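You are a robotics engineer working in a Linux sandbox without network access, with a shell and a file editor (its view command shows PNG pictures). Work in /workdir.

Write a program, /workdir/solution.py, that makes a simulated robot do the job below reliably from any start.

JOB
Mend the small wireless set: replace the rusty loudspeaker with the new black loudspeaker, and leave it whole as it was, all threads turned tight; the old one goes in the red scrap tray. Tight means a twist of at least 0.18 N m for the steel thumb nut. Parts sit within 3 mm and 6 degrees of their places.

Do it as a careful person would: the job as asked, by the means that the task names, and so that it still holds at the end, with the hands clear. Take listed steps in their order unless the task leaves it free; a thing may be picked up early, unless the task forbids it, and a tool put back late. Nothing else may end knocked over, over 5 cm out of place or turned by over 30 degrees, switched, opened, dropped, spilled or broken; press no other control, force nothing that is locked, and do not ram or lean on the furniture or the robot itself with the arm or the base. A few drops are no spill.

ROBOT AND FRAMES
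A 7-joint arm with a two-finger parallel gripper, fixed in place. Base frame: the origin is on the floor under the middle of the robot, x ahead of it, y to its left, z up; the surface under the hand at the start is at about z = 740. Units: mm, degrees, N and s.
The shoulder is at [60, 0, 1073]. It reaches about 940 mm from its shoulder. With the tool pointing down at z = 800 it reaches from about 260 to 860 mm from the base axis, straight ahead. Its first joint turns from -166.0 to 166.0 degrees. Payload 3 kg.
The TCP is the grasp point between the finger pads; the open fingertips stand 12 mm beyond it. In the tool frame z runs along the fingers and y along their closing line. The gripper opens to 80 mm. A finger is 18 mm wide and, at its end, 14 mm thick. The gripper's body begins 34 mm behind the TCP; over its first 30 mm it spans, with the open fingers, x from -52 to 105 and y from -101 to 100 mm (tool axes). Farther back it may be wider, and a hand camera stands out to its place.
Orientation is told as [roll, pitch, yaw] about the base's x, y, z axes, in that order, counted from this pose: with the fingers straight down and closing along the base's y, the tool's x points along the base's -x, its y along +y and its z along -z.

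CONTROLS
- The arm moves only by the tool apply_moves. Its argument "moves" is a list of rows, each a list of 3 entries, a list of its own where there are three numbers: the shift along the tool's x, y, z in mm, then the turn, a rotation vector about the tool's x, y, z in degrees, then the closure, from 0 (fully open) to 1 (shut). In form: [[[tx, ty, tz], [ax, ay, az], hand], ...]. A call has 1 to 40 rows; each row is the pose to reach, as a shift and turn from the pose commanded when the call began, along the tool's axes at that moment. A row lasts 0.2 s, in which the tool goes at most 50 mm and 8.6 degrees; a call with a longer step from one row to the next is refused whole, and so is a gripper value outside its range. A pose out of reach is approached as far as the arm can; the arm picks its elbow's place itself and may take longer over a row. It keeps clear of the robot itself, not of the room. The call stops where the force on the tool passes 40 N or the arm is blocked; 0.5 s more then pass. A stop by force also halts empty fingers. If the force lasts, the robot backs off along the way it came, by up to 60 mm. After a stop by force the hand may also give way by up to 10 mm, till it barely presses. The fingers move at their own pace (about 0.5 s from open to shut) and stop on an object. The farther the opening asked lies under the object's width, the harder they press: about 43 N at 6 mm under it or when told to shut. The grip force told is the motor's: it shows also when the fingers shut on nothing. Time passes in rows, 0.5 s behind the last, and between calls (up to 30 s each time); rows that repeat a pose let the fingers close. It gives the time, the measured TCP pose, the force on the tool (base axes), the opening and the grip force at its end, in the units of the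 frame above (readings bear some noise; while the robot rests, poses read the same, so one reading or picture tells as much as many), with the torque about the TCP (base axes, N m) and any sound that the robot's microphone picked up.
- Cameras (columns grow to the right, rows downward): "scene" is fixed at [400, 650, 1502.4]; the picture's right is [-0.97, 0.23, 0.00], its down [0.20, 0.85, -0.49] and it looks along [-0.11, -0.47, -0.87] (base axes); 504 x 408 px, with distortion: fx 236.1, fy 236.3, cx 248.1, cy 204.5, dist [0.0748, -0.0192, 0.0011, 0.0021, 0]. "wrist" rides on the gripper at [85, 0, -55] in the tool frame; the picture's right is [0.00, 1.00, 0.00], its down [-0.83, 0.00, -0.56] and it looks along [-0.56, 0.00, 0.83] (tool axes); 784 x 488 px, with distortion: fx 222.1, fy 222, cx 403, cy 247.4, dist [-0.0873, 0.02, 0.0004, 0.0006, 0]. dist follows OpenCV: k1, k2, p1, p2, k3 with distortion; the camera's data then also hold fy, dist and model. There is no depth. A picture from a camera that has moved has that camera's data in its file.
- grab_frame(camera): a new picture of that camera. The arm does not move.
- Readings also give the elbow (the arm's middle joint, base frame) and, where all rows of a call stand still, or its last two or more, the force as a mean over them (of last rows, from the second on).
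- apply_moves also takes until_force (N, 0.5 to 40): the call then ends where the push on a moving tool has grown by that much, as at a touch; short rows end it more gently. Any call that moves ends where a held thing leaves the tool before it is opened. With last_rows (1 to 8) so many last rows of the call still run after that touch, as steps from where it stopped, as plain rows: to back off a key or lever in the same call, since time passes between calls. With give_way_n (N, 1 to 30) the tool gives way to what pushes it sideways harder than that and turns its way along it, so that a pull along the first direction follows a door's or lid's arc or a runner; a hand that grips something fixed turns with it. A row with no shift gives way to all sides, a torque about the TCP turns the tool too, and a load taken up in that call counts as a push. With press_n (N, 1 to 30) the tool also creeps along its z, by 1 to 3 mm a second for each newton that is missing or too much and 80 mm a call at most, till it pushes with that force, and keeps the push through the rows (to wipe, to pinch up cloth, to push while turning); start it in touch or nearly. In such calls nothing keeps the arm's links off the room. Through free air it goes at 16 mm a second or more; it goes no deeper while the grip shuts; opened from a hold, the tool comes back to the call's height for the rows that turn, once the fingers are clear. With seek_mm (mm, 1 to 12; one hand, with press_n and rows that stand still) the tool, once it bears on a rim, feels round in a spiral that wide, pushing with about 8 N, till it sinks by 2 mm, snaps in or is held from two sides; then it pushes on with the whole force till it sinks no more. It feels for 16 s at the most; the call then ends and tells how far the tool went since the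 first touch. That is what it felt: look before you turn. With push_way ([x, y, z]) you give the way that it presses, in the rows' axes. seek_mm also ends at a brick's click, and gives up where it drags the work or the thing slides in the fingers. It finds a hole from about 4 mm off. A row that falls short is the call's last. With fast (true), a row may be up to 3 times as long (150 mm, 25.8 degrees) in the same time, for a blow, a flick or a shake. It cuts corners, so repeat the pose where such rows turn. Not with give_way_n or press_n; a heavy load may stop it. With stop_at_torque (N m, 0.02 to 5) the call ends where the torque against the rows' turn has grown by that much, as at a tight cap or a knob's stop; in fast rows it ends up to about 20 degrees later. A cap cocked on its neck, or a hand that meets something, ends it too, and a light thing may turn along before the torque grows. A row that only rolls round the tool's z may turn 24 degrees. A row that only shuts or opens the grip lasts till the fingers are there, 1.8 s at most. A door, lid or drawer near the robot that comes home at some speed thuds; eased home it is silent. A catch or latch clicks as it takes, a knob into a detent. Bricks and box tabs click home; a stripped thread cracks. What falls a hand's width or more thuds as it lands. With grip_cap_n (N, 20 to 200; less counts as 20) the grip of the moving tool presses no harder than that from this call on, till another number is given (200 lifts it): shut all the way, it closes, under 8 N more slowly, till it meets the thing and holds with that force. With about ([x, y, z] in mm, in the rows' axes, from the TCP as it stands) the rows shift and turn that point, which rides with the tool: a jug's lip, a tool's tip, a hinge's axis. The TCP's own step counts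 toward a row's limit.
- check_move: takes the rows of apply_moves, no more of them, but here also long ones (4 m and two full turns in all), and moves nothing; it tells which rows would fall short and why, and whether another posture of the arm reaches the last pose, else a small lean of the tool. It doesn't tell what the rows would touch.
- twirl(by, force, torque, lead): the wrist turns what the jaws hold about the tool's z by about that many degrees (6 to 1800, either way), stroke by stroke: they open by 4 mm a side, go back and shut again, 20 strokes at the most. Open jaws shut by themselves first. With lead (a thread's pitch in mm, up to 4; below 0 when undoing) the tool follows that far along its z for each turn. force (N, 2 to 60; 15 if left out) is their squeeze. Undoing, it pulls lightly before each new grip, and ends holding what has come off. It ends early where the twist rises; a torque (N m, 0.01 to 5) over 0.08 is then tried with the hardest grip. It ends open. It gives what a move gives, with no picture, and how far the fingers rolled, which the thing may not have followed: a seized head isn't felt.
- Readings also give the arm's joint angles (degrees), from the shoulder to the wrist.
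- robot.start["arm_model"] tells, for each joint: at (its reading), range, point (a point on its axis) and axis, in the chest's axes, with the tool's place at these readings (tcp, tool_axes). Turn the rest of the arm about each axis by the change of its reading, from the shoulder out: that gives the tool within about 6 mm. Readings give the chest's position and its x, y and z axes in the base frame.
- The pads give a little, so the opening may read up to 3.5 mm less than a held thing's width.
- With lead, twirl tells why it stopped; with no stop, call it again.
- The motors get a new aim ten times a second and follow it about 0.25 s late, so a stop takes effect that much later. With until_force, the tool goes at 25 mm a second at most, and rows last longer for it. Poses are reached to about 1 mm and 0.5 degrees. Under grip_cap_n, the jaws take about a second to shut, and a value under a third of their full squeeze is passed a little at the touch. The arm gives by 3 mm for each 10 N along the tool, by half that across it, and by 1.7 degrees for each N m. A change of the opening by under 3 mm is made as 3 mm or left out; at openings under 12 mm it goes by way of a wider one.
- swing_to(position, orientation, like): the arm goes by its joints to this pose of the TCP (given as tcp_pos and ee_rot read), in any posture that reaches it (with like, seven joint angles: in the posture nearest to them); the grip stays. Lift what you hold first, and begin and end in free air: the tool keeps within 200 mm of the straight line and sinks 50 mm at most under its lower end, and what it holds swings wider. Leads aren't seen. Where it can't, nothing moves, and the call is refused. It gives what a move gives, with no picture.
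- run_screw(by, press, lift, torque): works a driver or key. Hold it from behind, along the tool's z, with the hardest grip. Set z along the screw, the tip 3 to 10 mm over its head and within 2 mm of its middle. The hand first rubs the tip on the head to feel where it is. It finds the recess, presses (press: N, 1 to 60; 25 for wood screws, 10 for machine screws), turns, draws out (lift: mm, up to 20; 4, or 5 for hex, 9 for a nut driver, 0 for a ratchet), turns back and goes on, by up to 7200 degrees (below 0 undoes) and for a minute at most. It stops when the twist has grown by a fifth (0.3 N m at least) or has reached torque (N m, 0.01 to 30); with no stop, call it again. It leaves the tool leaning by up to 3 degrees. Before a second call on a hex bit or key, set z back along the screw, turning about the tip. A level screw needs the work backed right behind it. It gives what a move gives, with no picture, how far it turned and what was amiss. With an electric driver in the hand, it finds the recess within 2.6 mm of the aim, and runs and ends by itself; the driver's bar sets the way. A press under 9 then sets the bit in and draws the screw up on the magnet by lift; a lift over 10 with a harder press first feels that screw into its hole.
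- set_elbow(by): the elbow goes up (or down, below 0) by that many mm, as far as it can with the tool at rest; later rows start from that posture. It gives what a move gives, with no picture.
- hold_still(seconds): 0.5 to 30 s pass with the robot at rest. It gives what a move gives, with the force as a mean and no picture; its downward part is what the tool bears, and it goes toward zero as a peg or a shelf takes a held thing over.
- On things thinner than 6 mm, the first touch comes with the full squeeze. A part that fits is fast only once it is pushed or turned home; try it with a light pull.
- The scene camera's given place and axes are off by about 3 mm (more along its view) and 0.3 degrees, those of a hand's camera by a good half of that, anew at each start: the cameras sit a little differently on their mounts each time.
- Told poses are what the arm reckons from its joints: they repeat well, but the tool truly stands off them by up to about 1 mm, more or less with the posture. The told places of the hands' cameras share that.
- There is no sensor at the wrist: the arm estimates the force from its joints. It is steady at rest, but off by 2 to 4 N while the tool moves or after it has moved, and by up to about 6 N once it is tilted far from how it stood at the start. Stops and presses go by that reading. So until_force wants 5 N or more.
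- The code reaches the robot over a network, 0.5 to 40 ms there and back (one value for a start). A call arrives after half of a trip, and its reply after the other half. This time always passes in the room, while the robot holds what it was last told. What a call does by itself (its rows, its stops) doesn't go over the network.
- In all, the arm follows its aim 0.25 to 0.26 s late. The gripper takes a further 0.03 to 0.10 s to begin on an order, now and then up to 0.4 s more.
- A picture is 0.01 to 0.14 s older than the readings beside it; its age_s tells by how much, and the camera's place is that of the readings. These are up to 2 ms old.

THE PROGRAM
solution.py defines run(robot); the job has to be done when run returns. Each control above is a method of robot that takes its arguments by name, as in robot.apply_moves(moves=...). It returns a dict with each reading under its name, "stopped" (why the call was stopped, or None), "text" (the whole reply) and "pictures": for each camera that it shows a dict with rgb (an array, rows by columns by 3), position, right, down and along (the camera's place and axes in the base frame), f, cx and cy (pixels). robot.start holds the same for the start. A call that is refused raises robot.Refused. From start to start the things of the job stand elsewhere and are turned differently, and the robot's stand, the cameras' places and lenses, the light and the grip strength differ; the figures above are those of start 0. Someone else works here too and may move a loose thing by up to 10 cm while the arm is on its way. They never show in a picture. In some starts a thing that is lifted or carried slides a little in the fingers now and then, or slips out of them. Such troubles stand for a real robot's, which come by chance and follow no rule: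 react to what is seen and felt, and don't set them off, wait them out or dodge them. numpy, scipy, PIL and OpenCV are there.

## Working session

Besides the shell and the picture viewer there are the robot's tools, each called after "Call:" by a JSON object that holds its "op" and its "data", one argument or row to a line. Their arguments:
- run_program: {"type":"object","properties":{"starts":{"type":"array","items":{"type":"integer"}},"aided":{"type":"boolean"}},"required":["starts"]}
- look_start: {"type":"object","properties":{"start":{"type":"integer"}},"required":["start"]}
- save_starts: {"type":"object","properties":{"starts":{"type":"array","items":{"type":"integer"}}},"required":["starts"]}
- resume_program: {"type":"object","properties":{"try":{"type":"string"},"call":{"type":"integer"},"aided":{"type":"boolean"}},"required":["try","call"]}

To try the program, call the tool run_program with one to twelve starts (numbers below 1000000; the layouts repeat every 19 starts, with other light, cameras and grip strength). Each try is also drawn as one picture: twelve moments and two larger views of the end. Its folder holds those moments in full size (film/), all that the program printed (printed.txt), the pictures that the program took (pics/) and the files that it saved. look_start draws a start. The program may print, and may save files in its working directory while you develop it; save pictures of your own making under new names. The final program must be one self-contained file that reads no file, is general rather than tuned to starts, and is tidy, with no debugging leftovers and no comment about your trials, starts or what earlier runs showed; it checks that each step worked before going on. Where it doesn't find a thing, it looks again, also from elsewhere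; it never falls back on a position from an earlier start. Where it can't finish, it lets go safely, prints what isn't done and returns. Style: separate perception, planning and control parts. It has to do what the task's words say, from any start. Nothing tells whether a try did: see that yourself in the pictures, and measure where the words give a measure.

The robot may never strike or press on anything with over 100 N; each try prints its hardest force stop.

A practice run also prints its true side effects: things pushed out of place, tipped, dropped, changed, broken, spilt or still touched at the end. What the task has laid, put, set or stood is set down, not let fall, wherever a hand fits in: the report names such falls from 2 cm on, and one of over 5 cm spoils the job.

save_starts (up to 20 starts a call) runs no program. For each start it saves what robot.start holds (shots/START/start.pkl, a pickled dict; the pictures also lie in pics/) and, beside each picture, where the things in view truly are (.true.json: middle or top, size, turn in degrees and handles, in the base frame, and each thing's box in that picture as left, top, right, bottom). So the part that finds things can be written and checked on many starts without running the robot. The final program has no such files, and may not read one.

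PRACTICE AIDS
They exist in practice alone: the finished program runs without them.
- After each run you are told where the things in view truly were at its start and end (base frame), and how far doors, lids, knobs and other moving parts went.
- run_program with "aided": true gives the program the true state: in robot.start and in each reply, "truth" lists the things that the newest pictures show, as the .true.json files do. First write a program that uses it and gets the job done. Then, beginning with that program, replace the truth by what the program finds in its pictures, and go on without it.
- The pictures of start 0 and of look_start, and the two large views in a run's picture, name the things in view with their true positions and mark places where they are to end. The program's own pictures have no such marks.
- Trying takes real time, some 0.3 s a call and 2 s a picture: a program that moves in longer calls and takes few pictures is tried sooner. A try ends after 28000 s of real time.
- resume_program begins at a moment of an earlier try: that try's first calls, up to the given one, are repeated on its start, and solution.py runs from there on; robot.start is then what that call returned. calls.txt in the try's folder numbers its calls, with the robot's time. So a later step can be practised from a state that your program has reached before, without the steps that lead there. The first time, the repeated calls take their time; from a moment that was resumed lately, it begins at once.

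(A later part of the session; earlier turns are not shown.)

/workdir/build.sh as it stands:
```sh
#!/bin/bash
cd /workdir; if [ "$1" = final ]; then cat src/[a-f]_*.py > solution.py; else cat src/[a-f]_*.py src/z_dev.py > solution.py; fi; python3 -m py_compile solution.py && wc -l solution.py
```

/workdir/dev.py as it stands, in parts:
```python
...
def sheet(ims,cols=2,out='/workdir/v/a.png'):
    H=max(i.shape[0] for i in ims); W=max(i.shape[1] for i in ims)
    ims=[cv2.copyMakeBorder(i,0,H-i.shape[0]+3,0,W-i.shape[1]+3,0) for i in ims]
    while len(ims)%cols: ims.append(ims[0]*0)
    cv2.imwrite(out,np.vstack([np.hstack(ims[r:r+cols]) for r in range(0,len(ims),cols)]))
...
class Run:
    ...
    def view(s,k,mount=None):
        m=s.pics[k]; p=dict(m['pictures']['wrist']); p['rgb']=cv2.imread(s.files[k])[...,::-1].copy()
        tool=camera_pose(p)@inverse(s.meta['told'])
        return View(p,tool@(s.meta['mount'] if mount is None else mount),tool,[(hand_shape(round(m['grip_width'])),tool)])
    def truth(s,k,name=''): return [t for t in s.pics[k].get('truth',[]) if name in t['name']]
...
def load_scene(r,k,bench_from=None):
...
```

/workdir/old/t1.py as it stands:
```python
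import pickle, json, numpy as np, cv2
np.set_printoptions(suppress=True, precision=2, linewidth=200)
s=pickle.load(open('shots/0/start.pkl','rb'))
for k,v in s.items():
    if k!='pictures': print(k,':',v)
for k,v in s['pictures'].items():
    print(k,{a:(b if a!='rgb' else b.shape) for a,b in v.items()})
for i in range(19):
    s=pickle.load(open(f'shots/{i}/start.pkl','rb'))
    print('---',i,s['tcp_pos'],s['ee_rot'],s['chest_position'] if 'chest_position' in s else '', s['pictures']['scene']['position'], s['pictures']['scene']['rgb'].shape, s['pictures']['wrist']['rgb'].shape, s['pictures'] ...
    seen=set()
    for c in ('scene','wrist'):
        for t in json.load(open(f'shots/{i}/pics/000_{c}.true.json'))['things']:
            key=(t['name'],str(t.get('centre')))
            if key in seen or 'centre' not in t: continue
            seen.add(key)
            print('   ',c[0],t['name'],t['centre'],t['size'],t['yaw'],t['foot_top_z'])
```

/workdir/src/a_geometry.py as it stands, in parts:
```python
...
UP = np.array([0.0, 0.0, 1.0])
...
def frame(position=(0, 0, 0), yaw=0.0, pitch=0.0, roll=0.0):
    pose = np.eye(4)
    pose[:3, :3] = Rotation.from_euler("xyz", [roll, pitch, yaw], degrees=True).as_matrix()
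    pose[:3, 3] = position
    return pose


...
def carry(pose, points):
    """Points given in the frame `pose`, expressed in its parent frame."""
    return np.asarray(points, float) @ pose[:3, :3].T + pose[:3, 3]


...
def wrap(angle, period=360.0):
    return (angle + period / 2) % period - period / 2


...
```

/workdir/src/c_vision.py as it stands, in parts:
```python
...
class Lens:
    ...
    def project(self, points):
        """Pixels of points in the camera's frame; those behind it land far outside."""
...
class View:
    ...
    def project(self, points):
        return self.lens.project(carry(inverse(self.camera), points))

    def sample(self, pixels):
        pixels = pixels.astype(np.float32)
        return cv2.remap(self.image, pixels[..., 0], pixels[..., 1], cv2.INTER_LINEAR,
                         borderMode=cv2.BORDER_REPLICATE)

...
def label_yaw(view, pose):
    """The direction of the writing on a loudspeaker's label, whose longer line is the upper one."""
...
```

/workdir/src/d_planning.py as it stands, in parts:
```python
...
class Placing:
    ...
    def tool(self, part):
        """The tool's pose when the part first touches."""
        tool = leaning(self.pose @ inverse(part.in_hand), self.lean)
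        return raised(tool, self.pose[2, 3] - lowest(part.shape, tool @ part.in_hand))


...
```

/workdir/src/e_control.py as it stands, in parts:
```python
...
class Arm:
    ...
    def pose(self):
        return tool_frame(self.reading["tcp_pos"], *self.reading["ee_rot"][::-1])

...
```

```bash
cd /workdir && sed -n 303,322p src/f_job.py; cat dev.py ed.py t1.py; nproc
```

```text
        elif part.kind != "speaker" and not arm.feel(raised(tool, short + 6), 14, step=5):
            arm.feel(raised(tool, short or -4), 7, step=1.5)
        self.let_go()

    def _thread(self, over_seat, entry):
        """Feel the held part past the height at which it has to be lined up; returns the tool's pose at the seat."""
        arm = self.arm
        for number, offset in enumerate(self.PROBES):
            if number % 3 == 0:
                view = self.lookout.look()
                self.tracker.measure_held(view)
                self.tracker.follow_cabinet(view)
            tool = shifted(over_seat(0), offset)
            arm.settle(raised(tool, entry + 3))
            arm.feel(raised(tool, entry - 6), 6, step=1.5)
            if arm.pose[2, 3] < tool[2, 3] + entry - 2.8:
                return tool
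            arm.move(raised(arm.aim, 10))
        raise Trouble(f"the {self.scene.held.name} does not go onto its seat")

import json,pickle,glob,sys,time
exec(''.join(open(f).read() for f in sorted(glob.glob('/workdir/src/[a-d]_*.py'))))
np.set_printoptions(suppress=True, precision=2, linewidth=200)
def loadpic(path):
    c=json.load(open(path[:-4]+'.json')); c['rgb']=cv2.imread(path)[...,::-1].copy(); return c
_st=pickle.load(open('/workdir/shots/14/start.pkl','rb'))
M14=inverse(tool_frame(_st['tcp_pos'],*_st['ee_rot'][::-1]))@camera_pose(_st['pictures']['wrist'])
def old(name,width=80,fix=np.zeros(6)):
    r,n=name.split('/'); p=loadpic(f'/workdir/runs/{r}_start14/pics/{n}_wrist.png'); cam=camera_pose(p); tool=cam@inverse(M14)
    return View(p,cam@motion(fix),tool,[(hand_shape(width),tool)])
def draw(view,items,others=(),sc=2,crop=True,gain=1.3,pad=25,size=None):
    P=[]
    for shape,pose in items:
        t=Trace(view,shape,pose,1.5,others); px=view.project(carry(pose,t.points)); m=t.misses(view.lens,inverse(view.camera)@pose)
        P+=[(p,(0,255,0) if abs(e)<.7 and tr>.5 else (0,0,255)) for p,e,tr in zip(px,m,t.trust)]
    im=np.clip(view.image[...,::-1]*gain,0,255).astype(np.uint8); lo=np.zeros(2,int); hi=view.lens.size
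    if crop and P:
        A=np.array([p for p,_ in P]); lo=np.maximum(A.min(0)-pad,0).astype(int); hi=np.minimum(A.max(0)+pad,hi).astype(int)
    if size: sc=min(size/(hi-lo))
    im=cv2.resize(im[lo[1]:hi[1],lo[0]:hi[0]],None,fx=sc,fy=sc,interpolation=cv2.INTER_CUBIC)
    for p,c in P: cv2.circle(im,tuple((((p-lo+.5)*sc-.5)*8).astype(int)),8,c,-1,cv2.LINE_AA,3)
    return im
def sheet(ims,cols=2,out='/workdir/v/a.png'):
    H=max(i.shape[0] for i in ims); W=max(i.shape[1] for i in ims)
    ims=[cv2.copyMakeBorder(i,0,H-i.shape[0]+3,0,W-i.shape[1]+3,0) for i in ims]
    while len(ims)%cols: ims.append(ims[0]*0)
    cv2.imwrite(out,np.vstack([np.hstack(ims[r:r+cols]) for r in range(0,len(ims),cols)]))
def dims(make,D,keys,obs,spread=(5,5,0,0,0,5),it=4,mount=None):
    """obs: list of (views,pose,others). joint fit of dims and poses (and mount)."""
    D=dict(D); obs=[list(o) for o in obs]; spread=np.array(spread,float); fr=np.flatnonzero(spread)
    from scipy.optimize import least_squares
    fix=np.zeros(6)
    for reach in [5,3,2]+[1.5]*it:
        sh=make(D); T=[]
        for k,(views,pose,others) in enumerate(obs):
            for v in views:
                t=Trace(v,sh,pose,reach,others); eye=carry(inverse(pose),v.eye)
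                G=[]
                for key in keys:
                    s2=make({**D,key:D[key]+1e-5}); hid=Shape.hides; Shape.hides=lambda s,e,p,g:np.zeros(len(p),bool)
                    a=sh.outline(eye)[:,:3]; b=s2.outline(eye)[:,:3]; Shape.hides=hid
                    if len(a)!=len(b): G.append(t.points*0); continue
                    idx=np.argmin(np.linalg.norm(t.points[:,None]-a[None],axis=2),1); G.append((b-a)[idx]/1e-5)
                T.append((k,v,t,np.array(G).reshape(len(keys),len(t.points),3)))
        n=len(keys)
        def f(x):
            r=[]
            for k,v,t,G in T:
                tw=np.zeros(6); tw[fr]=x[n+6+k*len(fr):n+6+(k+1)*len(fr)]
                P=carry(inverse(v.camera@motion(x[n:n+6] if mount else np.zeros(6)))@obs[k][1]@motion(tw),t.points+np.tensordot(x[:n],G,1))
                r.append(((v.lens.project(P)-t.found)*t.normals).sum(1)*np.sqrt(t.trust*t.weight/6))
            return np.concatenate(r+[x*0.01])
        s=least_squares(f,np.zeros(n+6+len(fr)*len(obs)),loss='cauchy',f_scale=.25*reach); x=s.x
        for i,key in enumerate(keys): D[key]+=x[i]
        for k in range(len(obs)):
            tw=np.zeros(6); tw[fr]=x[n+6+k*len(fr):n+6+(k+1)*len(fr)]; obs[k][1]=obs[k][1]@motion(tw)
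        if mount:
            for v in {id(v):v for _,v,_,_ in T}.values(): v.camera=v.camera@motion(x[n:n+6])
            fix=twist_of(motion(fix)@motion(x[n:n+6]))
    print({k:round(float(D[k]),2) for k in keys},'med',round(np.median(abs(s.fun)),3),'fix',fix if mount else '')
    for o in obs: print('   ',o[1][:3,3],round(yaw_of(o[1]),2),round(tilt_of(o[1]),2))
    return D,[o[1] for o in obs],fix

class Run:
    def __init__(s,n,st="*"):
        s.dir=glob.glob(f'/workdir/runs/{int(n):03d}_start{st}')[0]; s.meta=pickle.load(open(s.dir+'/meta.pkl','rb')); s.pics=s.meta['pics']
        s.files=[f for f in sorted(glob.glob(s.dir+'/pics/*_wrist.png'),key=lambda f:int(f.split('/')[-1].split('_')[0]))][-len(s.pics):]
        s.palette=Palette(np.ones((1,3))); b=[p['bench'] for p in s.pics if p['bench'] is not None]
        if b: s.palette.bench=b[0]
        else: s.palette=None
    def view(s,k,mount=None):
        m=s.pics[k]; p=dict(m['pictures']['wrist']); p['rgb']=cv2.imread(s.files[k])[...,::-1].copy()
        tool=camera_pose(p)@inverse(s.meta['told'])
        return View(p,tool@(s.meta['mount'] if mount is None else mount),tool,[(hand_shape(round(m['grip_width'])),tool)])
    def truth(s,k,name=''): return [t for t in s.pics[k].get('truth',[]) if name in t['name']]
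    def show(s,ks,cols=2,sc=1,out='/workdir/v/a.png'):
        ims=[]
        for k in ks:
            im=cv2.resize(cv2.imread(s.files[k]),None,fx=sc,fy=sc,interpolation=cv2.INTER_AREA); cv2.putText(im,str(k),(5,20),0,.7,(0,255,255),2); ims.append(im)
        sheet(ims,cols,out)

def load_scene(r,k,bench_from=None):
    sc=Scene(); sh={'cabinet':CABINET,'back cover':COVER,'thumb nut':NUT,'new loudspeaker':NEW_SPEAKER,'old loudspeaker':OLD_SPEAKER,'scrap tray':TRAY,'shelf':SHELF,'clamp':CLAMP}
    for p in r.pics[k]['parts']:
        q=sc.add(p[0],sh[p[0]],p[1]); q.in_hand=p[2]; q.seated=p[3]
        if len(p)>4: q.astray,q.seat=p[4],p[5]
        elif q.seated: q.seat=inverse(sc.parts[0].pose)@q.pose
    g=lambda n:next((p for p in sc.parts if p.name==n),None)
    sc.cabinet,sc.cover,sc.tray=g('cabinet'),g('back cover'),g('scrap tray')
    try:
        b=BenchMap.__new__(BenchMap); b.__dict__.update(pickle.load(open(r.dir+'/bench.pkl','rb')))
        b.points=np.stack(np.broadcast_arrays(*np.meshgrid(b.AXIS,b.AXIS),TABLE),axis=-1); sc.bench=b
    except FileNotFoundError:
        sc.bench=BenchMap([r.view(i) for i in range(3)],r.palette,[(p.shape,p.pose) for p in sc.parts if p.kind in('cabinet','tray') or p.name[:3]=='new'])
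    t=Tracker(sc); t.palette=r.palette
    return sc,t,Planner(sc,Kinematics(r.meta['start']))
def sub(f,a,b,n=1):
    f='/workdir/src/'+[x for x in __import__('os').listdir('/workdir/src') if x.startswith(f+'_')][0]
    s=open(f).read(); assert s.count(a)==n,(f,a,s.count(a)); open(f,'w').write(s.replace(a,b))
from dev import *
r=Run(21,14); sc,tr,pl=load_scene(r,12)
now=r.view(12).tool
for shape in (NUT,CLAMP):
  for where in ('bench','cover'):
    if where=='cover' and shape is CLAMP: continue
    for tilt in shape.tilts:
        for yaw in (0,100):
            base=frame((560,0,740),yaw) if where=='bench' else frame(carry(sc.cabinet.pose,(55,12,100)),yaw)
            p=sc.add('x',shape,base@shape.resting(tilt)); t0=time.time()
            tool=pl.any_grip(p,now); t1=time.time()
            if tool is None: print(shape.name,where,tilt,yaw,'NO GRIP',round(t1-t0,1)); sc.parts.pop(); continue
            p.in_hand=inverse(tool)@p.pose; q=pl.parking_place(p,tool)
            print(shape.name,where,tilt,yaw,'pick',tool_angles(tool).round(),'pt',carry(p.in_hand,UP*PINCH_HEIGHTS[p.kind]).round(1),
                  'place',q and (q.pose[:2,3],q.lean,tool_angles(q.tool(p)).round(),round(tilt_of(q.tool(p)@p.in_hand)),round(headroom(q.tool(p),p,q.tool(p)@p.in_hand),1)),round(t1-t0,1),round(time.time()-t1,1))
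            sc.parts.pop()
2
```

```bash
cd /workdir && ./build.sh
```

```text
2141 solution.py
```

Call:
{"op": "run_program", "data": {
  "starts": [14,7,0],
  "aided": true
}}

```text
start 14: the program ran to its end; ended at 421 s after 258 calls; force stops 0; side effects: rusty loudspeaker was let fall 3 cm into its place; picture: runs/022_start14/film.png
truly, at the start (base frame, mm): midget radio cabinet middle [654.0, -214.0, 798.0], turned -81.0 degrees; new black loudspeaker middle [707.0, 63.0, 764.0], turned -76.0 degrees; midget back cover middle [661.0, -213.0, 848.0], turned -81.0 degrees; steel thumb nut middle [649.0, -142.0, 848.0], turned -81.0 degrees; steel thumb nut middle [672.0, -284.0, 848.0], turned -81.0 degrees; red scrap tray top [926.0, 112.0, 744.0], turned 90.0 degrees
truly, at the end (base frame, mm): midget radio cabinet middle [653.0, -215.0, 798.0], turned -81.0 degrees; new black loudspeaker middle [707.0, 63.0, 764.0], turned -76.0 degrees; white speaker clamp middle [691.0, 199.0, 764.0], turned -130.0 degrees; white speaker clamp middle [511.0, -360.0, 764.0], turned 148.0 degrees; plywood shelf middle [541.0, 160.0, 757.0], turned 90.0 degrees; blue battery pack middle [584.0, 160.0, 755.0], turned 90.0 degrees; red wireless module middle [497.0, 160.0, 755.0], turned 89.0 degrees; midget back cover middle [563.0, 411.0, 751.0], turned -90.0 degrees; steel thumb nut middle [520.0, -451.0, 747.0], turned 7.0 degrees; steel thumb nut middle [508.0, -10.0, 747.0], turned 95.0 degrees; rusty loudspeaker middle [931.0, 129.0, 768.0], turned -28.0 degrees; red scrap tray top [926.0, 113.0, 744.0], turned 90.0 degrees; red scrap tray middle [926.0, 113.0, 754.0], turned -90.0 degrees; folded blue t-shirt middle [894.0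, 408.0, 769.0], turned -89.0 degrees; folded blue t-shirt middle [901.0, 411.0, 749.0], turned -91.0 degrees; radio leaflet middle [1047.0, -221.0, 873.0], turned -90.0 degrees
[247 t396 p47] !slid old loudspeaker 0.69 12 [-1.14 -0.67 48.28] d [   0.     0.    -0.3  -32.4  -55.  -120.8] w 51.0 err[18.7 10.1  0.6] dyaw-136.8 tilt28.5/27
[251 t405 p47] !TROUBLE the arm was stopped on its way [921.1, 110.0, 878.6]
[252 t408 p47] !TROUBLE no place was found for the old loudspeaker [921.3, 109.6, 946.1]
[252 t408 p47] !TROUBLE no place was found for the old loudspeaker [921.3, 109.6, 946.1]
[252 t408 p47] !TROUBLE no place was found for the old loudspeaker [921.3, 109.6, 946.1]
[252 t408 p47] !TROUBLE no place was found for the old loudspeaker [921.3, 109.6, 946.1]
[252 t408 p47] !TROUBLE no place was found for the old loudspeaker [921.3, 109.6, 946.1]
[252 t408 p47] !TROUBLE no place was found for the old loudspeaker [921.3, 109.6, 946.1]
[256 t419 p47] !TROUBLE the arm was stopped on its way [917.1, 109.5, 908.1]
Stopped: no place was found for the old loudspeaker.  Not done: lay the old loudspeaker in the scrap tray; fit the new loudspeaker; put back the clamps, the shelf and the back cover; turn the thumb nuts tight; check the result.
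[258 t421 p47] !END cpu 22

start 7: the program ran to its end; ended at 654 s after 351 calls; force stops 0; side effects: none; picture: runs/022_start7/film.png
truly, at the start (base frame, mm): midget radio cabinet middle [771.0, 291.0, 798.0], turned -62.0 degrees; new black loudspeaker middle [405.0, 506.0, 764.0], turned -86.0 degrees; midget back cover middle [777.0, 295.0, 848.0], turned -62.0 degrees; steel thumb nut middle [743.0, 358.0, 848.0], turned -62.0 degrees; steel thumb nut middle [811.0, 231.0, 848.0], turned -62.0 degrees; red scrap tray top [576.0, 663.0, 744.0], turned 135.0 degrees
truly, at the end (base frame, mm): midget radio cabinet middle [772.0, 292.0, 798.0], turned -62.0 degrees; new black loudspeaker middle [405.0, 506.0, 764.0], turned -86.0 degrees; white speaker clamp middle [621.0, 121.0, 764.0], turned -124.0 degrees; white speaker clamp middle [572.0, 210.0, 764.0], turned -72.0 degrees; plywood shelf middle [411.0, 290.0, 757.0], turned -46.0 degrees; blue battery pack middle [381.0, 260.0, 755.0], turned -46.0 degrees; red wireless module middle [442.0, 320.0, 755.0], turned -46.0 degrees; midget back cover middle [98.0, 618.0, 751.0], turned -45.0 degrees; steel thumb nut middle [522.0, 389.0, 747.0], turned 51.0 degrees; steel thumb nut middle [681.0, 39.0, 747.0], turned 56.0 degrees; rusty loudspeaker middle [760.0, -33.0, 764.0], turned -103.0 degrees; red scrap tray top [576.0, 663.0, 744.0], turned 135.0 degrees; silver valve screen middle [985.0, 26.0, 771.0], turned -45.0 degrees; cream tuning drum middle [1024.0, -54.0, 758.0], turned -45.0 degrees; silver valve screen middle [1039.0, 80.0, 771.0], turned -45.0 degrees; grey valve middle [1069.0, -8.0, 783.0], turned -35.0 degrees
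[257 t430 p47] !slid old loudspeaker 0.62 12 [-2.96 -0.16 50.02] d [ -0.1  -0.   -0.3  19.5  33.8 145.3] w 51.0 err[ 9.8  6.1 -0.9] dyaw150.2 tilt15.2/15
[261 t439 p47] !TROUBLE the arm was stopped on its way [571.6, 659.8, 869.2]
[266 t451 p48] !lower False [250. 450. 740.] lean -0.0 dz 60.1
[270 t460 p49] !lower False [610. 460. 740.] lean -0.0 dz 59.5
[274 t470 p50] !lower False [770. -50. 740.] lean -0.0 dz 59.6
[274 t470 p50] !TROUBLE no place was found for the old loudspeaker [757.6, -29.4, 843.7]
[279 t484 p51] !lower False [250. 450. 740.] lean -0.0 dz 60.0
[283 t493 p52] !lower False [610. 460. 740.] lean -0.0 dz 59.9
[287 t503 p53] !lower False [770. -50. 740.] lean -0.0 dz 60.0
[287 t503 p53] !TROUBLE no place was found for the old loudspeaker [758.0, -28.5, 844.1]
[292 t518 p54] !lower False [250. 450. 740.] lean -0.0 dz 60.6
[296 t527 p55] !lower False [610. 460. 740.] lean -0.0 dz 60.0
[300 t536 p56] !lower False [770. -50. 740.] lean -0.0 dz 59.8
[300 t536 p56] !TROUBLE no place was found for the old loudspeaker [757.2, -28.4, 843.9]
[305 t551 p57] !lower False [250. 450. 740.] lean -0.0 dz 59.6
[310 t561 p58] !lower False [610. 460. 740.] lean -0.0 dz 59.4
[315 t572 p59] !lower False [770. -50. 740.] lean -0.0 dz 59.0
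[315 t572 p59] !TROUBLE no place was found for the old loudspeaker [758.8, -30.1, 843.1]
[320 t587 p60] !lower False [250. 450. 740.] lean -0.0 dz 59.6
[325 t597 p61] !lower False [610. 460. 740.] lean -0.0 dz 59.8
[330 t607 p62] !lower False [770. -50. 740.] lean -0.0 dz 59.5
[330 t607 p62] !TROUBLE no place was found for the old loudspeaker [757.5, -30.4, 843.6]
[336 t623 p63] !lower False [250. 450. 740.] lean -0.0 dz 59.7
[341 t634 p64] !lower False [610. 460. 740.] lean -0.0 dz 59.9
[346 t644 p65] !lower False [770. -50. 740.] lean -0.0 dz 59.7
[346 t644 p65] !TROUBLE no place was found for the old loudspeaker [758.4, -29.2, 843.8]
Stopped: no place was found for the old loudspeaker.  Not done: lay the old loudspeaker in the scrap tray; fit the new loudspeaker; put back the clamps, the shelf and the back cover; turn the thumb nuts tight; check the result.
[351 t654 p65] !END cpu 27

start 0: the program ran to its end; ended at 632 s after 434 calls; force stops 3, the hardest at 40 N; side effects: none; picture: runs/022_start0/film.png
truly, at the start (base frame, mm): midget radio cabinet middle [706.0, 221.0, 798.0], turned -103.0 degrees; new black loudspeaker middle [451.0, 429.0, 764.0], turned -24.0 degrees; midget back cover middle [713.0, 219.0, 848.0], turned -103.0 degrees; steel thumb nut middle [729.0, 289.0, 848.0], turned -103.0 degrees; steel thumb nut middle [698.0, 149.0, 848.0], turned -103.0 degrees; red scrap tray top [576.0, 593.0, 744.0], turned 135.0 degrees; red scrap tray middle [576.0, 593.0, 754.0], turned -45.0 degrees; folded blue t-shirt middle [343.0, 779.0, 769.0], turned -44.0 degrees; folded blue t-shirt middle [346.0, 786.0, 749.0], turned -46.0 degrees
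truly, at the end (base frame, mm): midget radio cabinet middle [706.0, 221.0, 798.0], turned -102.0 degrees; new black loudspeaker middle [392.0, 491.0, 764.0], turned -153.0 degrees; white speaker clamp middle [321.0, 371.0, 764.0], turned -73.0 degrees; white speaker clamp middle [750.0, -50.0, 764.0], turned -66.0 degrees; plywood shelf middle [461.0, 231.0, 757.0], turned -77.0 degrees; red wireless module middle [503.0, 241.0, 755.0], turned -77.0 degrees; midget back cover middle [110.0, 559.0, 751.0], turned -47.0 degrees; steel thumb nut middle [579.0, 10.0, 747.0], turned -30.0 degrees; steel thumb nut middle [659.0, -30.0, 747.0], turned -12.0 degrees; rusty loudspeaker middle [574.0, 594.0, 768.0], turned -24.0 degrees; red scrap tray top [576.0, 593.0, 744.0], turned 135.0 degrees; red scrap tray middle [576.0, 593.0, 754.0], turned -45.0 degrees; folded blue t-shirt middle [343.0, 779.0, 769.0], turned -44.0 degrees; folded blue t-shirt middle [346.0, 786.0, 749.0], turned -46.0 degrees
gain new loudspeaker [391. 490. 740.]
[316 t524 p67] !reach again new loudspeaker [391. 490. 740.]
[320 t527 p69] !reach again new loudspeaker [391. 490. 740.]
[322 t528 p70] !reach again new loudspeaker [391. 490. 740.]
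[326 t531 p72] !reach again new loudspeaker [391. 490. 740.]
[328 t533 p73] !reach again new loudspeaker [391. 490. 740.]
[332 t536 p75] !reach again new loudspeaker [391. 490. 740.]
[334 t538 p76] !reach again new loudspeaker [391. 490. 740.]
[334 t538 p76] !TROUBLE the new loudspeaker could not be gripped [390.6, 489.8, 898.0]
[346 t549 p79] !reach again new loudspeaker [391. 490. 740.]
[348 t551 p80] !reach again new loudspeaker [391. 490. 740.]
[352 t555 p82] !reach again new loudspeaker [391. 490. 740.]
[354 t557 p83] !reach again new loudspeaker [391. 490. 740.]
[358 t560 p85] !reach again new loudspeaker [391. 490. 740.]
[360 t562 p86] !reach again new loudspeaker [391. 490. 740.]
[364 t566 p88] !reach again new loudspeaker [391. 490. 740.]
[366 t568 p89] !reach again new loudspeaker [391. 490. 740.]
[366 t568 p89] !TROUBLE the new loudspeaker could not be gripped [391.2, 489.6, 898.8]
[378 t580 p92] !reach again new loudspeaker [391. 490. 740.]
[380 t582 p93] !reach again new loudspeaker [391. 490. 740.]
[384 t585 p95] !reach again new loudspeaker [391. 490. 740.]
[386 t587 p96] !reach again new loudspeaker [391. 490. 740.]
[390 t590 p98] !reach again new loudspeaker [391. 490. 740.]
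[392 t592 p99] !reach again new loudspeaker [391. 490. 740.]
[396 t596 p101] !reach again new loudspeaker [391. 490. 740.]
[398 t598 p102] !reach again new loudspeaker [391. 490. 740.]
[398 t598 p102] !TROUBLE the new loudspeaker could not be gripped [391.1, 490.2, 899.0]
[410 t610 p105] !reach again new loudspeaker [391. 490. 740.]
[412 t612 p106] !reach again new loudspeaker [391. 490. 740.]
[416 t615 p108] !reach again new loudspeaker [391. 490. 740.]
[418 t617 p109] !reach again new loudspeaker [391. 490. 740.]
[422 t620 p111] !reach again new loudspeaker [391. 490. 740.]
[424 t622 p112] !reach again new loudspeaker [391. 490. 740.]
[428 t626 p114] !reach again new loudspeaker [391. 490. 740.]
[430 t628 p115] !reach again new loudspeaker [391. 490. 740.]
[430 t628 p115] !TROUBLE the new loudspeaker could not be gripped [390.7, 489.7, 898.6]
Stopped: the new loudspeaker could not be gripped.  Not done: fit the new loudspeaker; put back the clamps, the shelf and the back cover; turn the thumb nuts tight; check the result.
[434 t632 p115] !END cpu 53
```

```bash
cd /workdir; tail -32 runs/022_start14/steps.log | cut -c1-200; echo; sed -n '/LAY_IN/,$p' runs/022_start14/calls.log | cut -c1-260 | head -30
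```

```text
[231 t368 p42] SCRAP old loudspeaker
[231 t368 p42] SEARCH scrap tray
[235 t373 p43]  loose scrap tray True 0.80/5 [926.22 112.69 740.  ] err[0.2 0.7 0.2] dyaw0.0 tilt0.0/0
[235 t373 p43] TAKE old loudspeaker
[238 t376 p44]   cab True 0.91/5 [ 659.89 -214.63] -80.69 err[-0.  -0.7  0. ] dy
[238 t376 p44]  seat old loudspeaker True 0.60/1 [-0.57 -0.01  1.84  0.4   0.45  0.  ] err[-0.3 -0.3  1.8] dyaw0.4 tilt0.6/0
[240 t378 p45]   cab True 0.82/5 [ 660.23 -214.38] -80.75 err[ 0.3 -0.5  0. ] dy
[240 t378 p45]  seat old loudspeaker True 0.77/1 [ 0.16  0.23  0.03  0.26 -0.13  0.  ] err[ 0.4 -0.5  0. ] dyaw0.3 tilt0.3/0
[245 t391 p46]  held old loudspeaker 0.63 12 [-1.1  -0.68 48.02] d [ 0.1 -1.   0.6 -0.1 -0.1  1. ] w 51.0 err[ 0.2 -0.7  0.1] dyaw0.8 tilt0.3/0
[245 t391 p46] LAY_IN_TRAY 
[247 t396 p47] !slid old loudspeaker 0.69 12 [-1.14 -0.67 48.28] d [   0.     0.    -0.3  -32.4  -55.  -120.8] w 51.0 err[18.7 10.1  0.6] dyaw-136.8 tilt28.5/27
[247 t396 p47]  loose scrap tray True 0.56/10 [926.88 110.52 740.  ] err[ 0.9 -1.5  0.2] dyaw0.3 tilt0.0/0
[251 t405 p47] !TROUBLE the arm was stopped on its way [921.1, 110.0, 878.6]
[251 t405 p47] REGROUP old loudspeaker
[252 t408 p47] PARK 
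[252 t408 p47] !TROUBLE no place was found for the old loudspeaker [921.3, 109.6, 946.1]
[252 t408 p47] REGROUP old loudspeaker
[252 t408 p47] PARK 
[252 t408 p47] !TROUBLE no place was found for the old loudspeaker [921.3, 109.6, 946.1]
[252 t408 p47] REGROUP old loudspeaker
[252 t408 p47] PARK 
[252 t408 p47] !TROUBLE no place was found for the old loudspeaker [921.3, 109.6, 946.1]
[252 t408 p47] REGROUP old loudspeaker
[252 t408 p47] PARK 
[252 t408 p47] !TROUBLE no place was found for the old loudspeaker [921.3, 109.6, 946.1]
[252 t408 p47] REGROUP old loudspeaker
[252 t408 p47] PARK 
[252 t408 p47] !TROUBLE no place was found for the old loudspeaker [921.3, 109.6, 946.1]
[252 t408 p47] PARK 
[252 t408 p47] !TROUBLE no place was found for the old loudspeaker [921.3, 109.6, 946.1]
[256 t419 p47] !TROUBLE the arm was stopped on its way [917.1, 109.5, 908.1]
[258 t421 p47] !END cpu 22

   # LAY_IN_TRAY 
246 apply 18 {} t396.1 [918.3, 112.3, 899.4] [0.1, -25.6, 7.1] F[1.1, -0.5, -3.8] T[0.03, 0.15, -0.02] w51.0 J[4, 62, 5, 55, -7, 37, 3] 
247 grab_ 0 {} t396.1 [918.3, 112.3, 899.4] [0.1, -25.6, 7.1] F[1.1, -0.5, -3.8] T[0.03, 0.15, -0.02] w51.0 J[4, 62, 5, 55, -7, 37, 3] 
   # !slid old loudspeaker 0.69 12 [-1.14 -0.67 48.28] d [   0.     0.    -0.3  -32.4  -55.  -120.8] w 51.0 err[18.7 10.1  0.6] dyaw-136.8 tilt28.5/27
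   #  loose scrap tray True 0.56/10 [926.88 110.52 740.  ] err[ 0.9 -1.5  0.2] dyaw0.3 tilt0.0/0
248 apply 40 {'until_force': 8} t400.2 [923.7, 109.9, 876.9] [13.6, -27.2, 24.7] F[2.0, -0.5, -3.9] T[-0.03, 0.16, -0.05] w51.0 J[-2, 82, 24, 22, 1, 58, -31] 
249 apply 8 {'until_force': 8} t401.1 [920.4, 107.7, 875.9] [15.1, -28.0, 26.8] F[3.0, 0.4, -4.1] T[-0.03, 0.14, 0.05] w51.0 J[-5, 78, 25, 32, 3, 55, -35] 
250 apply 10 {'until_force': 5} t403.7 [915.0, 100.7, 867.8] [15.1, -28.1, 26.8] F[3.4, -1.7, -4.3] T[0.29, 0.28, 0.15] w51.0 J[-8, 73, 26, 42, 3, 50, -36] 
251 apply 5 {} t404.7 [921.1, 110.0, 878.6] [15.1, -27.9, 26.9] F[4.1, -1.0, -2.5] T[0.1, 0.36, 0.17] w51.0 J[-4, 79, 25, 28, 2, 57, -34] 
   # !TROUBLE the arm was stopped on its way [921.1, 110.0, 878.6]
   # REGROUP old loudspeaker
252 apply 16 {'until_force': 20} t408.5 [921.3, 109.6, 946.1] [15.1, -28.0, 26.9] F[2.5, -1.0, -3.2] T[0.1, 0.18, 0.1] w51.0 J[-5, 72, 25, 32, 3, 60, -32] 
   # PARK 
   # !TROUBLE no place was found for the old loudspeaker [921.3, 109.6, 946.1]
   # REGROUP old loudspeaker
   # PARK 
   # !TROUBLE no place was found for the old loudspeaker [921.3, 109.6, 946.1]
   # REGROUP old loudspeaker
   # PARK 
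   # !TROUBLE no place was found for the old loudspeaker [921.3, 109.6, 946.1]
   # REGROUP old loudspeaker
   # PARK 
   # !TROUBLE no place was found for the old loudspeaker [921.3, 109.6, 946.1]
   # REGROUP old loudspeaker
   # PARK 
   # !TROUBLE no place was found for the old loudspeaker [921.3, 109.6, 946.1]
   # PARK 
   # !TROUBLE no place was found for the old loudspeaker [921.3, 109.6, 946.1]
253 apply 40 {'until_force': 7} t414.5 [919.1, 108.9, 847.8] [15.0, -28.1, 26.8] F[3.8, -1.4, -3.4] T[0.17, 0.28, 0.2] w51.0 J[-3, 84, 26, 24, 2, 56, -36] 
254 apply 14 {'until_force': 7} t416.2 [917.3, 109.1, 827.6] [14.9, -28.2, 26.8] F[6.1, -0.2, -2.8] T[-0.06, 0.47, 0.28] w51.0 J[-4, 84, 26, 28, 1, 53, -36] 
```

```bash
cd /workdir && sed -n '/SCRAP/,$p' runs/022_start0/steps.log | cut -c1-200 | head -70; echo; sed -n '/LAY_IN/,$p' runs/022_start7/calls.log | cut -c1-260 | head -22
```

```text
[230 t364 p42] SCRAP old loudspeaker
[230 t364 p42] SEARCH scrap tray
[234 t370 p43]  loose scrap tray True 0.85/5 [574.14 593.02 740.  ] err[-1.9  0.   0.2] dyaw0.0 tilt0.0/0
[234 t370 p43] TAKE old loudspeaker
[237 t373 p44]   cab True 0.91/5 [708.02 219.33] 77.78 err[-1.8 -0.2  0. ] dy
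[237 t373 p44]  seat old loudspeaker False 0.72/1 [0. 0. 0. 0. 0. 0.] err[-2.   0.3  0. ] dyaw0.5 tilt0.0/0
[239 t374 p45]   cab True 0.81/5 [708.24 219.29] 77.85 err[-1.6 -0.3  0. ] dy
[239 t374 p45]  seat old loudspeaker False 0.65/1 [0. 0. 0. 0. 0. 0.] err[-1.8  0.3  0. ] dyaw0.6 tilt0.0/0
[244 t387 p46] !slid old loudspeaker 0.62 12 [-1.63 -0.47 48.48] d [  0.4   0.1   0.1   0.1   0.1 179. ] w 51.0 err[-1.9 -0.6 -0.1] dyaw179.8 tilt0.0/0
[244 t387 p46] LAY_IN_TRAY 
[246 t394 p47] !slid old loudspeaker 0.63 12 [-1.48 -0.4  48.67] d [-0.   0.2 -0.2 -0.1  0.7 87.6] w 51.0 err[-0.6 -0.1 -0.4] dyaw-92.8 tilt0.6/0
[246 t394 p47]  loose scrap tray True 0.88/5 [576.83 592.12 740.  ] err[ 0.8 -0.9  0.2] dyaw0.2 tilt0.0/0
[248 t403 p47]  lower True [574.14 593.02 744.  ] lean 0 dz 0.0
[251 t406 p48]  loose old loudspeaker True 0.78/13 [573.34 593.96 744.  ] err[-0.7 -0.   0. ] dyaw-91.7 tilt0.0/0
[252 t406 p49]  loose scrap tray True 0.94/5 [576.03 591.35 740.  ] err[ 0.  -1.6  0.2] dyaw0.1 tilt0.0/0
[252 t406 p49] FIT new loudspeaker
[252 t406 p49] TAKE new loudspeaker
[256 t412 p50]  loose new loudspeaker True 0.93/5 [449.24 428.49 740.  ] err[-1.8 -0.5  0. ] dyaw24.0 tilt0.0/0
[256 t412 p50] !reach again new loudspeaker [449. 428. 740.]
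[260 t415 p51]  loose new loudspeaker True 0.93/5 [449.47 428.41 740.  ] err[-1.5 -0.6  0. ] dyaw0.2 tilt0.0/0
[262 t417 p52]  loose new loudspeaker True 0.77/5 [449.32 428.5  740.  ] err[-1.7 -0.5  0. ] dyaw0.8 tilt0.0/0
[267 t423 p53]  held new loudspeaker 0.69 12 [-1.61 -0.34 49.79] d [ 0.4 -0.2 -0.5  0.1  0.2 -0.5] w 51.0 err[-1.4 -0.5 -0.3] dyaw-0.2 tilt0.1/0
[267 t423 p53] INSERT 
[269 t427 p54]  held new loudspeaker 0.66 12 [-1.56 -0.42 49.53] d [0.1 0.  0.3 0.1 0.1 0.8] w 51.0 err[-0.8 -0.8 -0.5] dyaw1.2 tilt0.3/0
[269 t427 p54]   cab True 0.92/5 [708.35 218.87] 77.79 err[-1.5 -0.7  0. ] dy
[272 t434 p55] !slid new loudspeaker 0.67 12 [-0.85 -0.35 49.34] d [  0.3  -0.7   0.2   1.2   0.  179.3] w 51.0 err[-2.1 -0.5 -0.5] dyaw179.8 tilt0.5/0
[272 t434 p55]   cab+ 0.41/1 [708.35 218.87] 77.79 err[-1.5 -0.7  0. ] dy
[273 t436 p55] !TROUBLE the arm was stopped on its way [708.3, 221.1, 819.8]
[273 t436 p55] REGROUP new loudspeaker
[274 t442 p55] PARK 
[276 t446 p56] !slid new loudspeaker 0.68 12 [-1.76 -0.36 49.57] d [   0.4   -0.8   -0.3    0.8    1.  -175.7] w 51.0 err[-0.5 -0.7 -0.6] dyaw4.8 tilt0.7/1
[279 t461 p56]  lower True [390. 490. 740.] lean -0.0 dz 1.3
[282 t464 p57]  loose new loudspeaker True 0.87/5 [390.97 488.89 740.  ] err[-1.  -0.1  0. ] dyaw5.2 tilt0.0/0
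[282 t464 p57] FIT new loudspeaker
[282 t464 p57] TAKE new loudspeaker
[286 t468 p58]  loose new loudspeaker True 0.94/5 [391.22 488.6  740.  ] err[-0.8 -0.4  0. ] dyaw0.8 tilt0.0/0
[288 t470 p59]  loose new loudspeaker True 0.78/5 [391.25 488.68 740.  ] err[-0.8 -0.3  0. ] dyaw0.8 tilt0.0/0
[293 t476 p60]  held new loudspeaker 0.7 12 [-1.37 -0.35 49.23] d [-0.4 -1.  -0.4  0.4  0.   0.5] w 51.0 err[-1.2 -1.  -0.2] dyaw-0.2 tilt0.3/0
[293 t476 p60] INSERT 
[296 t484 p61]  held new loudspeaker 0.69 12 [-1.23 -0.38 49.1 ] d [-0.  -0.1  0.1  0.   0.  -2. ] w 51.0 err[-1.2 -0.4 -0.5] dyaw-2.2 tilt0.0/0
[296 t484 p61]   cab True 0.87/5 [709.78 220.48] 76.29 err[-1.   0.2  0. ] dy
[299 t491 p62] !slid new loudspeaker 0.69 12 [-0.56 -0.38 48.81] d [ -0.3  -0.6   0.3  -0.2   0.3 -78. ] w 51.0 err[-1.2  0.3 -0.3] dyaw-80.2 tilt0.3/0
[299 t491 p62]   cab+ 0.35/1 [709.78 220.48] 76.29 err[-1.   0.2  0. ] dy
[300 t493 p62] !TROUBLE the arm was stopped on its way [711.5, 220.9, 821.6]
[300 t493 p62] REGROUP new loudspeaker
[301 t498 p62] PARK 
[303 t503 p63] !slid new loudspeaker 0.71 12 [-1.65 -0.32 49.16] d [-0.8  0.7 -0.4  0.3  0.6 81.9] w 51.0 err[-1.3 -0.4 -0.9] dyaw2.2 tilt0.6/0
[305 t511 p63]  lower True [390. 490. 740.] lean -0.0 dz 0.2
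[308 t514 p64]  loose new loudspeaker True 0.89/5 [391.59 490.11 740.  ] err[-0.4 -0.9  0. ] dyaw1.5 tilt0.0/0
[308 t514 p64] FIT new loudspeaker
[308 t514 p64] TAKE new loudspeaker
[312 t521 p65]  loose new loudspeaker True 0.93/5 [391.01 490.33 740.  ] err[-1.  -0.7  0. ] dyaw-0.2 tilt0.0/0
[314 t522 p66]  loose new loudspeaker True 0.81/5 [391.17 490.04 740.  ] err[-0.8 -1.   0. ] dyaw0.2 tilt0.0/0
[314 t522 p66] !reach again new loudspeaker [391. 490. 740.]
[316 t524 p67]  loose new loudspeaker True 0.93/5 [391.11 490.25 740.  ] err[-0.9 -0.7  0. ] dyaw-178.8 tilt0.0/0
[316 t524 p67] !reach again new loudspeaker [391. 490. 740.]
[318 t525 p68]  loose new loudspeaker True 0.93/5 [391.09 490.33 740.  ] err[-0.9 -0.7  0. ] dyaw-0.2 tilt0.0/0
[320 t527 p69]  loose new loudspeaker True 0.81/5 [390.92 490.02 740.  ] err[-1.1 -1.   0. ] dyaw-0.3 tilt0.0/0
[320 t527 p69] !reach again new loudspeaker [391. 490. 740.]
[322 t528 p70]  loose new loudspeaker True 0.93/5 [391.28 490.19 740.  ] err[-0.7 -0.8  0. ] dyaw-179.2 tilt0.0/0
[322 t528 p70] !reach again new loudspeaker [391. 490. 740.]
[324 t530 p71]  loose new loudspeaker True 0.93/5 [391.21 490.11 740.  ] err[-0.8 -0.9  0. ] dyaw-0.3 tilt0.0/0
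[326 t531 p72]  loose new loudspeaker True 0.81/5 [391.1  489.96 740.  ] err[-0.9 -1.   0. ] dyaw-0.2 tilt0.0/0
[326 t531 p72] !reach again new loudspeaker [391. 490. 740.]
[328 t533 p73]  loose new loudspeaker True 0.93/5 [391.21 490.16 740.  ] err[-0.8 -0.8  0. ] dyaw-178.8 tilt0.0/0
[328 t533 p73] !reach again new loudspeaker [391. 490. 740.]
[330 t534 p74]  loose new loudspeaker True 0.93/5 [391.11 490.31 740.  ] err[-0.9 -0.7  0. ] dyaw0.2 tilt0.0/0
[332 t536 p75]  loose new loudspeaker True 0.80/5 [391.12 490.07 740.  ] err[-0.9 -0.9  0. ] dyaw0.2 tilt0.0/0
[332 t536 p75] !reach again new loudspeaker [391. 490. 740.]
[334 t538 p76]  loose new loudspeaker True 0.93/5 [391.23 490.09 740.  ] err[-0.8 -0.9  0. ] dyaw-178.8 tilt0.0/0

   # LAY_IN_TRAY 
256 apply 17 {} t429.6 [571.4, 657.0, 892.8] [0.0, 17.5, -128.0] F[-1.2, 1.2, -4.9] T[-0.35, -0.14, 0.07] w51.0 J[45, 58, 12, 62, -13, 44, -174] 
257 grab_ 0 {} t429.6 [571.4, 657.0, 892.8] [0.0, 17.5, -128.0] F[-1.2, 1.2, -4.9] T[-0.35, -0.14, 0.07] w51.0 J[45, 58, 12, 62, -13, 44, -174] 
   # !slid old loudspeaker 0.62 12 [-2.96 -0.16 50.02] d [ -0.1  -0.   -0.3  19.5  33.8 145.3] w 51.0 err[ 9.8  6.1 -0.9] dyaw150.2 tilt15.2/15
   #  loose scrap tray True 0.90/5 [575.97 663.36 740.  ] err[-0.   0.4  0.2] dyaw0.4 tilt0.0/0
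258 apply 40 {'until_force': 8} t434.1 [571.9, 661.8, 867.2] [10.6, 20.9, -165.3] F[2.2, 0.7, -5.1] T[-0.1, 0.16, 0.09] w51.0 J[60, 77, -10, 28, -14, 68, -131] 
259 apply 13 {'until_force': 8} t435.2 [570.7, 660.3, 867.3] [11.2, 21.4, -166.6] F[0.4, 2.6, -6.0] T[-0.22, -0.04, -0.05] w51.0 J[61, 77, -14, 29, -10, 68, -130] 
260 apply 10 {'until_force': 5} t437.7 [566.1, 659.0, 855.2] [11.2, 21.3, -166.6] F[-1.7, 2.0, -3.7] T[-0.17, -0.23, 0.07] w51.0 J[62, 73, -14, 37, -11, 64, -128] 
261 apply 5 {} t438.7 [571.6, 659.8, 869.2] [11.2, 21.3, -166.6] F[-1.7, 1.5, -4.5] T[-0.3, -0.32, 0.0] w51.0 J[61, 76, -14, 29, -10, 68, -130] 
   # !TROUBLE the arm was stopped on its way [571.6, 659.8, 869.2]
   # REGROUP old loudspeaker
262 apply 17 {'until_force': 20} t442.7 [571.0, 658.2, 943.0] [11.2, 21.3, -166.6] F[-0.5, 1.5, -5.1] T[-0.37, -0.09, 0.07] w51.0 J[63, 70, -20, 30, -4, 73, -133] 
   # PARK 
263 apply 17 {} t446.8 [225.6, 445.3, 828.7] [8.3, 30.4, -147.4] F[0.5, 1.7, -2.8] T[-0.34, 0.04, 0.05] w51.0 J[111, 19, -40, 143, -73, 14, -66] 
264 grab_ 0 {} t446.8 [225.6, 445.3, 828.7] [8.3, 30.4, -147.4] F[0.5, 1.7, -2.8] T[-0.34, 0.04, 0.05] w51.0 J[111, 19, -40, 143, -73, 14, -66] 
   #  held old loudspeaker 0.3 12 [-2.96 -0.16 50.02] d [0. 0. 0. 0. 0. 0.] w 51.0 err[12.1  2.2  2.8] dyaw153.4 tilt0.4/29
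265 apply 10 {'until_force': 8} t449.5 [225.1, 445.3, 798.2] [8.4, 30.5, -147.3] F[1.5, 2.1, -4.8] T[-0.13, 0.06, 0.01] w50.8 J[110, 26, -40, 140, -78, 11, -59] stopped in row 10: the force on the tool changed by as much as was asked; the commanded po
266 apply 4 {} t450.8 [227.8, 443.3, 844.2] [8.3, 30.5, -147.4] F[0.3, 0.3, -6.7] T[-0.06, -0.3, 0.07] w50.8 J[109, 15, -39, 144, -72, 17, -69] 
   # !lower False [250. 450. 740.] lean -0.0 dz 60.1
267 apply 21 {} t455.6 [587.3, 465.1, 828.8] [8.8, 30.5, -177.2] F[0.6, 1.1, -3.6] T[-0.09, 0.1, 0.07] w50.8 J[72, 46, -31, 102, -18, 24, -113] 
268 grab_ 0 {} t455.6 [587.3, 465.1, 828.8] [8.8, 30.5, -177.2] F[0.6, 1.1, -3.6] T[-0.09, 0.1, 0.07] w50.8 J[72, 46, -31, 102, -18, 24, -113] 
   #  held old loudspeaker 0.12 12 [-2.96 -0.16 50.02] d [0. 0. 0. 0. 0. 0.] w 50.8 err[19.9 -3.7  5. ] dyaw147.4 tilt0.1/8
```

```bash
cd /workdir && cat > t5.py <<'EOF'
from dev import *
ims=[]
def lab(r,k,name,tn):
    v=r.view(k); sc,tr,pl=load_scene(r,min(k+1,len(r.pics)-1))
    p=next(q for q in sc.parts if q.name==name); pose=p.pose if p.in_hand is None else v.tool@p.in_hand
    t=r.truth(k,tn)
    if not t: return
    t=t[0]; P=frame(pose[:3,3],t['yaw'])
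    axis=np.arange(-27,27.01,.25); x,y=np.meshgrid(axis,-axis)
    im=v.sample(v.project(carry(P,np.stack([x,y,0*x+48],-1))))
    im=np.clip(im[...,::-1]*1.2,0,255).astype(np.uint8).copy()
    cv2.putText(im,f"{k} {wrap(label_yaw(v,pose)-t['yaw']):.0f} d{np.linalg.norm(carry(P,UP*48)-v.eye):.0f}",(3,14),0,.5,(0,255,255),1); ims.append(im)
r=Run(22,0)
for k in (50,51,52,58,59,67,68,69,53): lab(r,k,'new loudspeaker','new black')
for k in (36,44,45,48): 
    try: lab(r,k,'old loudspeaker','rusty')
    except StopIteration: pass
for s in (7,14):
    r=Run(22,s)
    for k in range(26,46):
        try:
            if len(ims)<(19 if s==7 else 25): lab(r,k,'old loudspeaker','rusty')
        except StopIteration: pass
sheet(ims,5)
EOF
python3 t5.py
```

```text
(no output)
```

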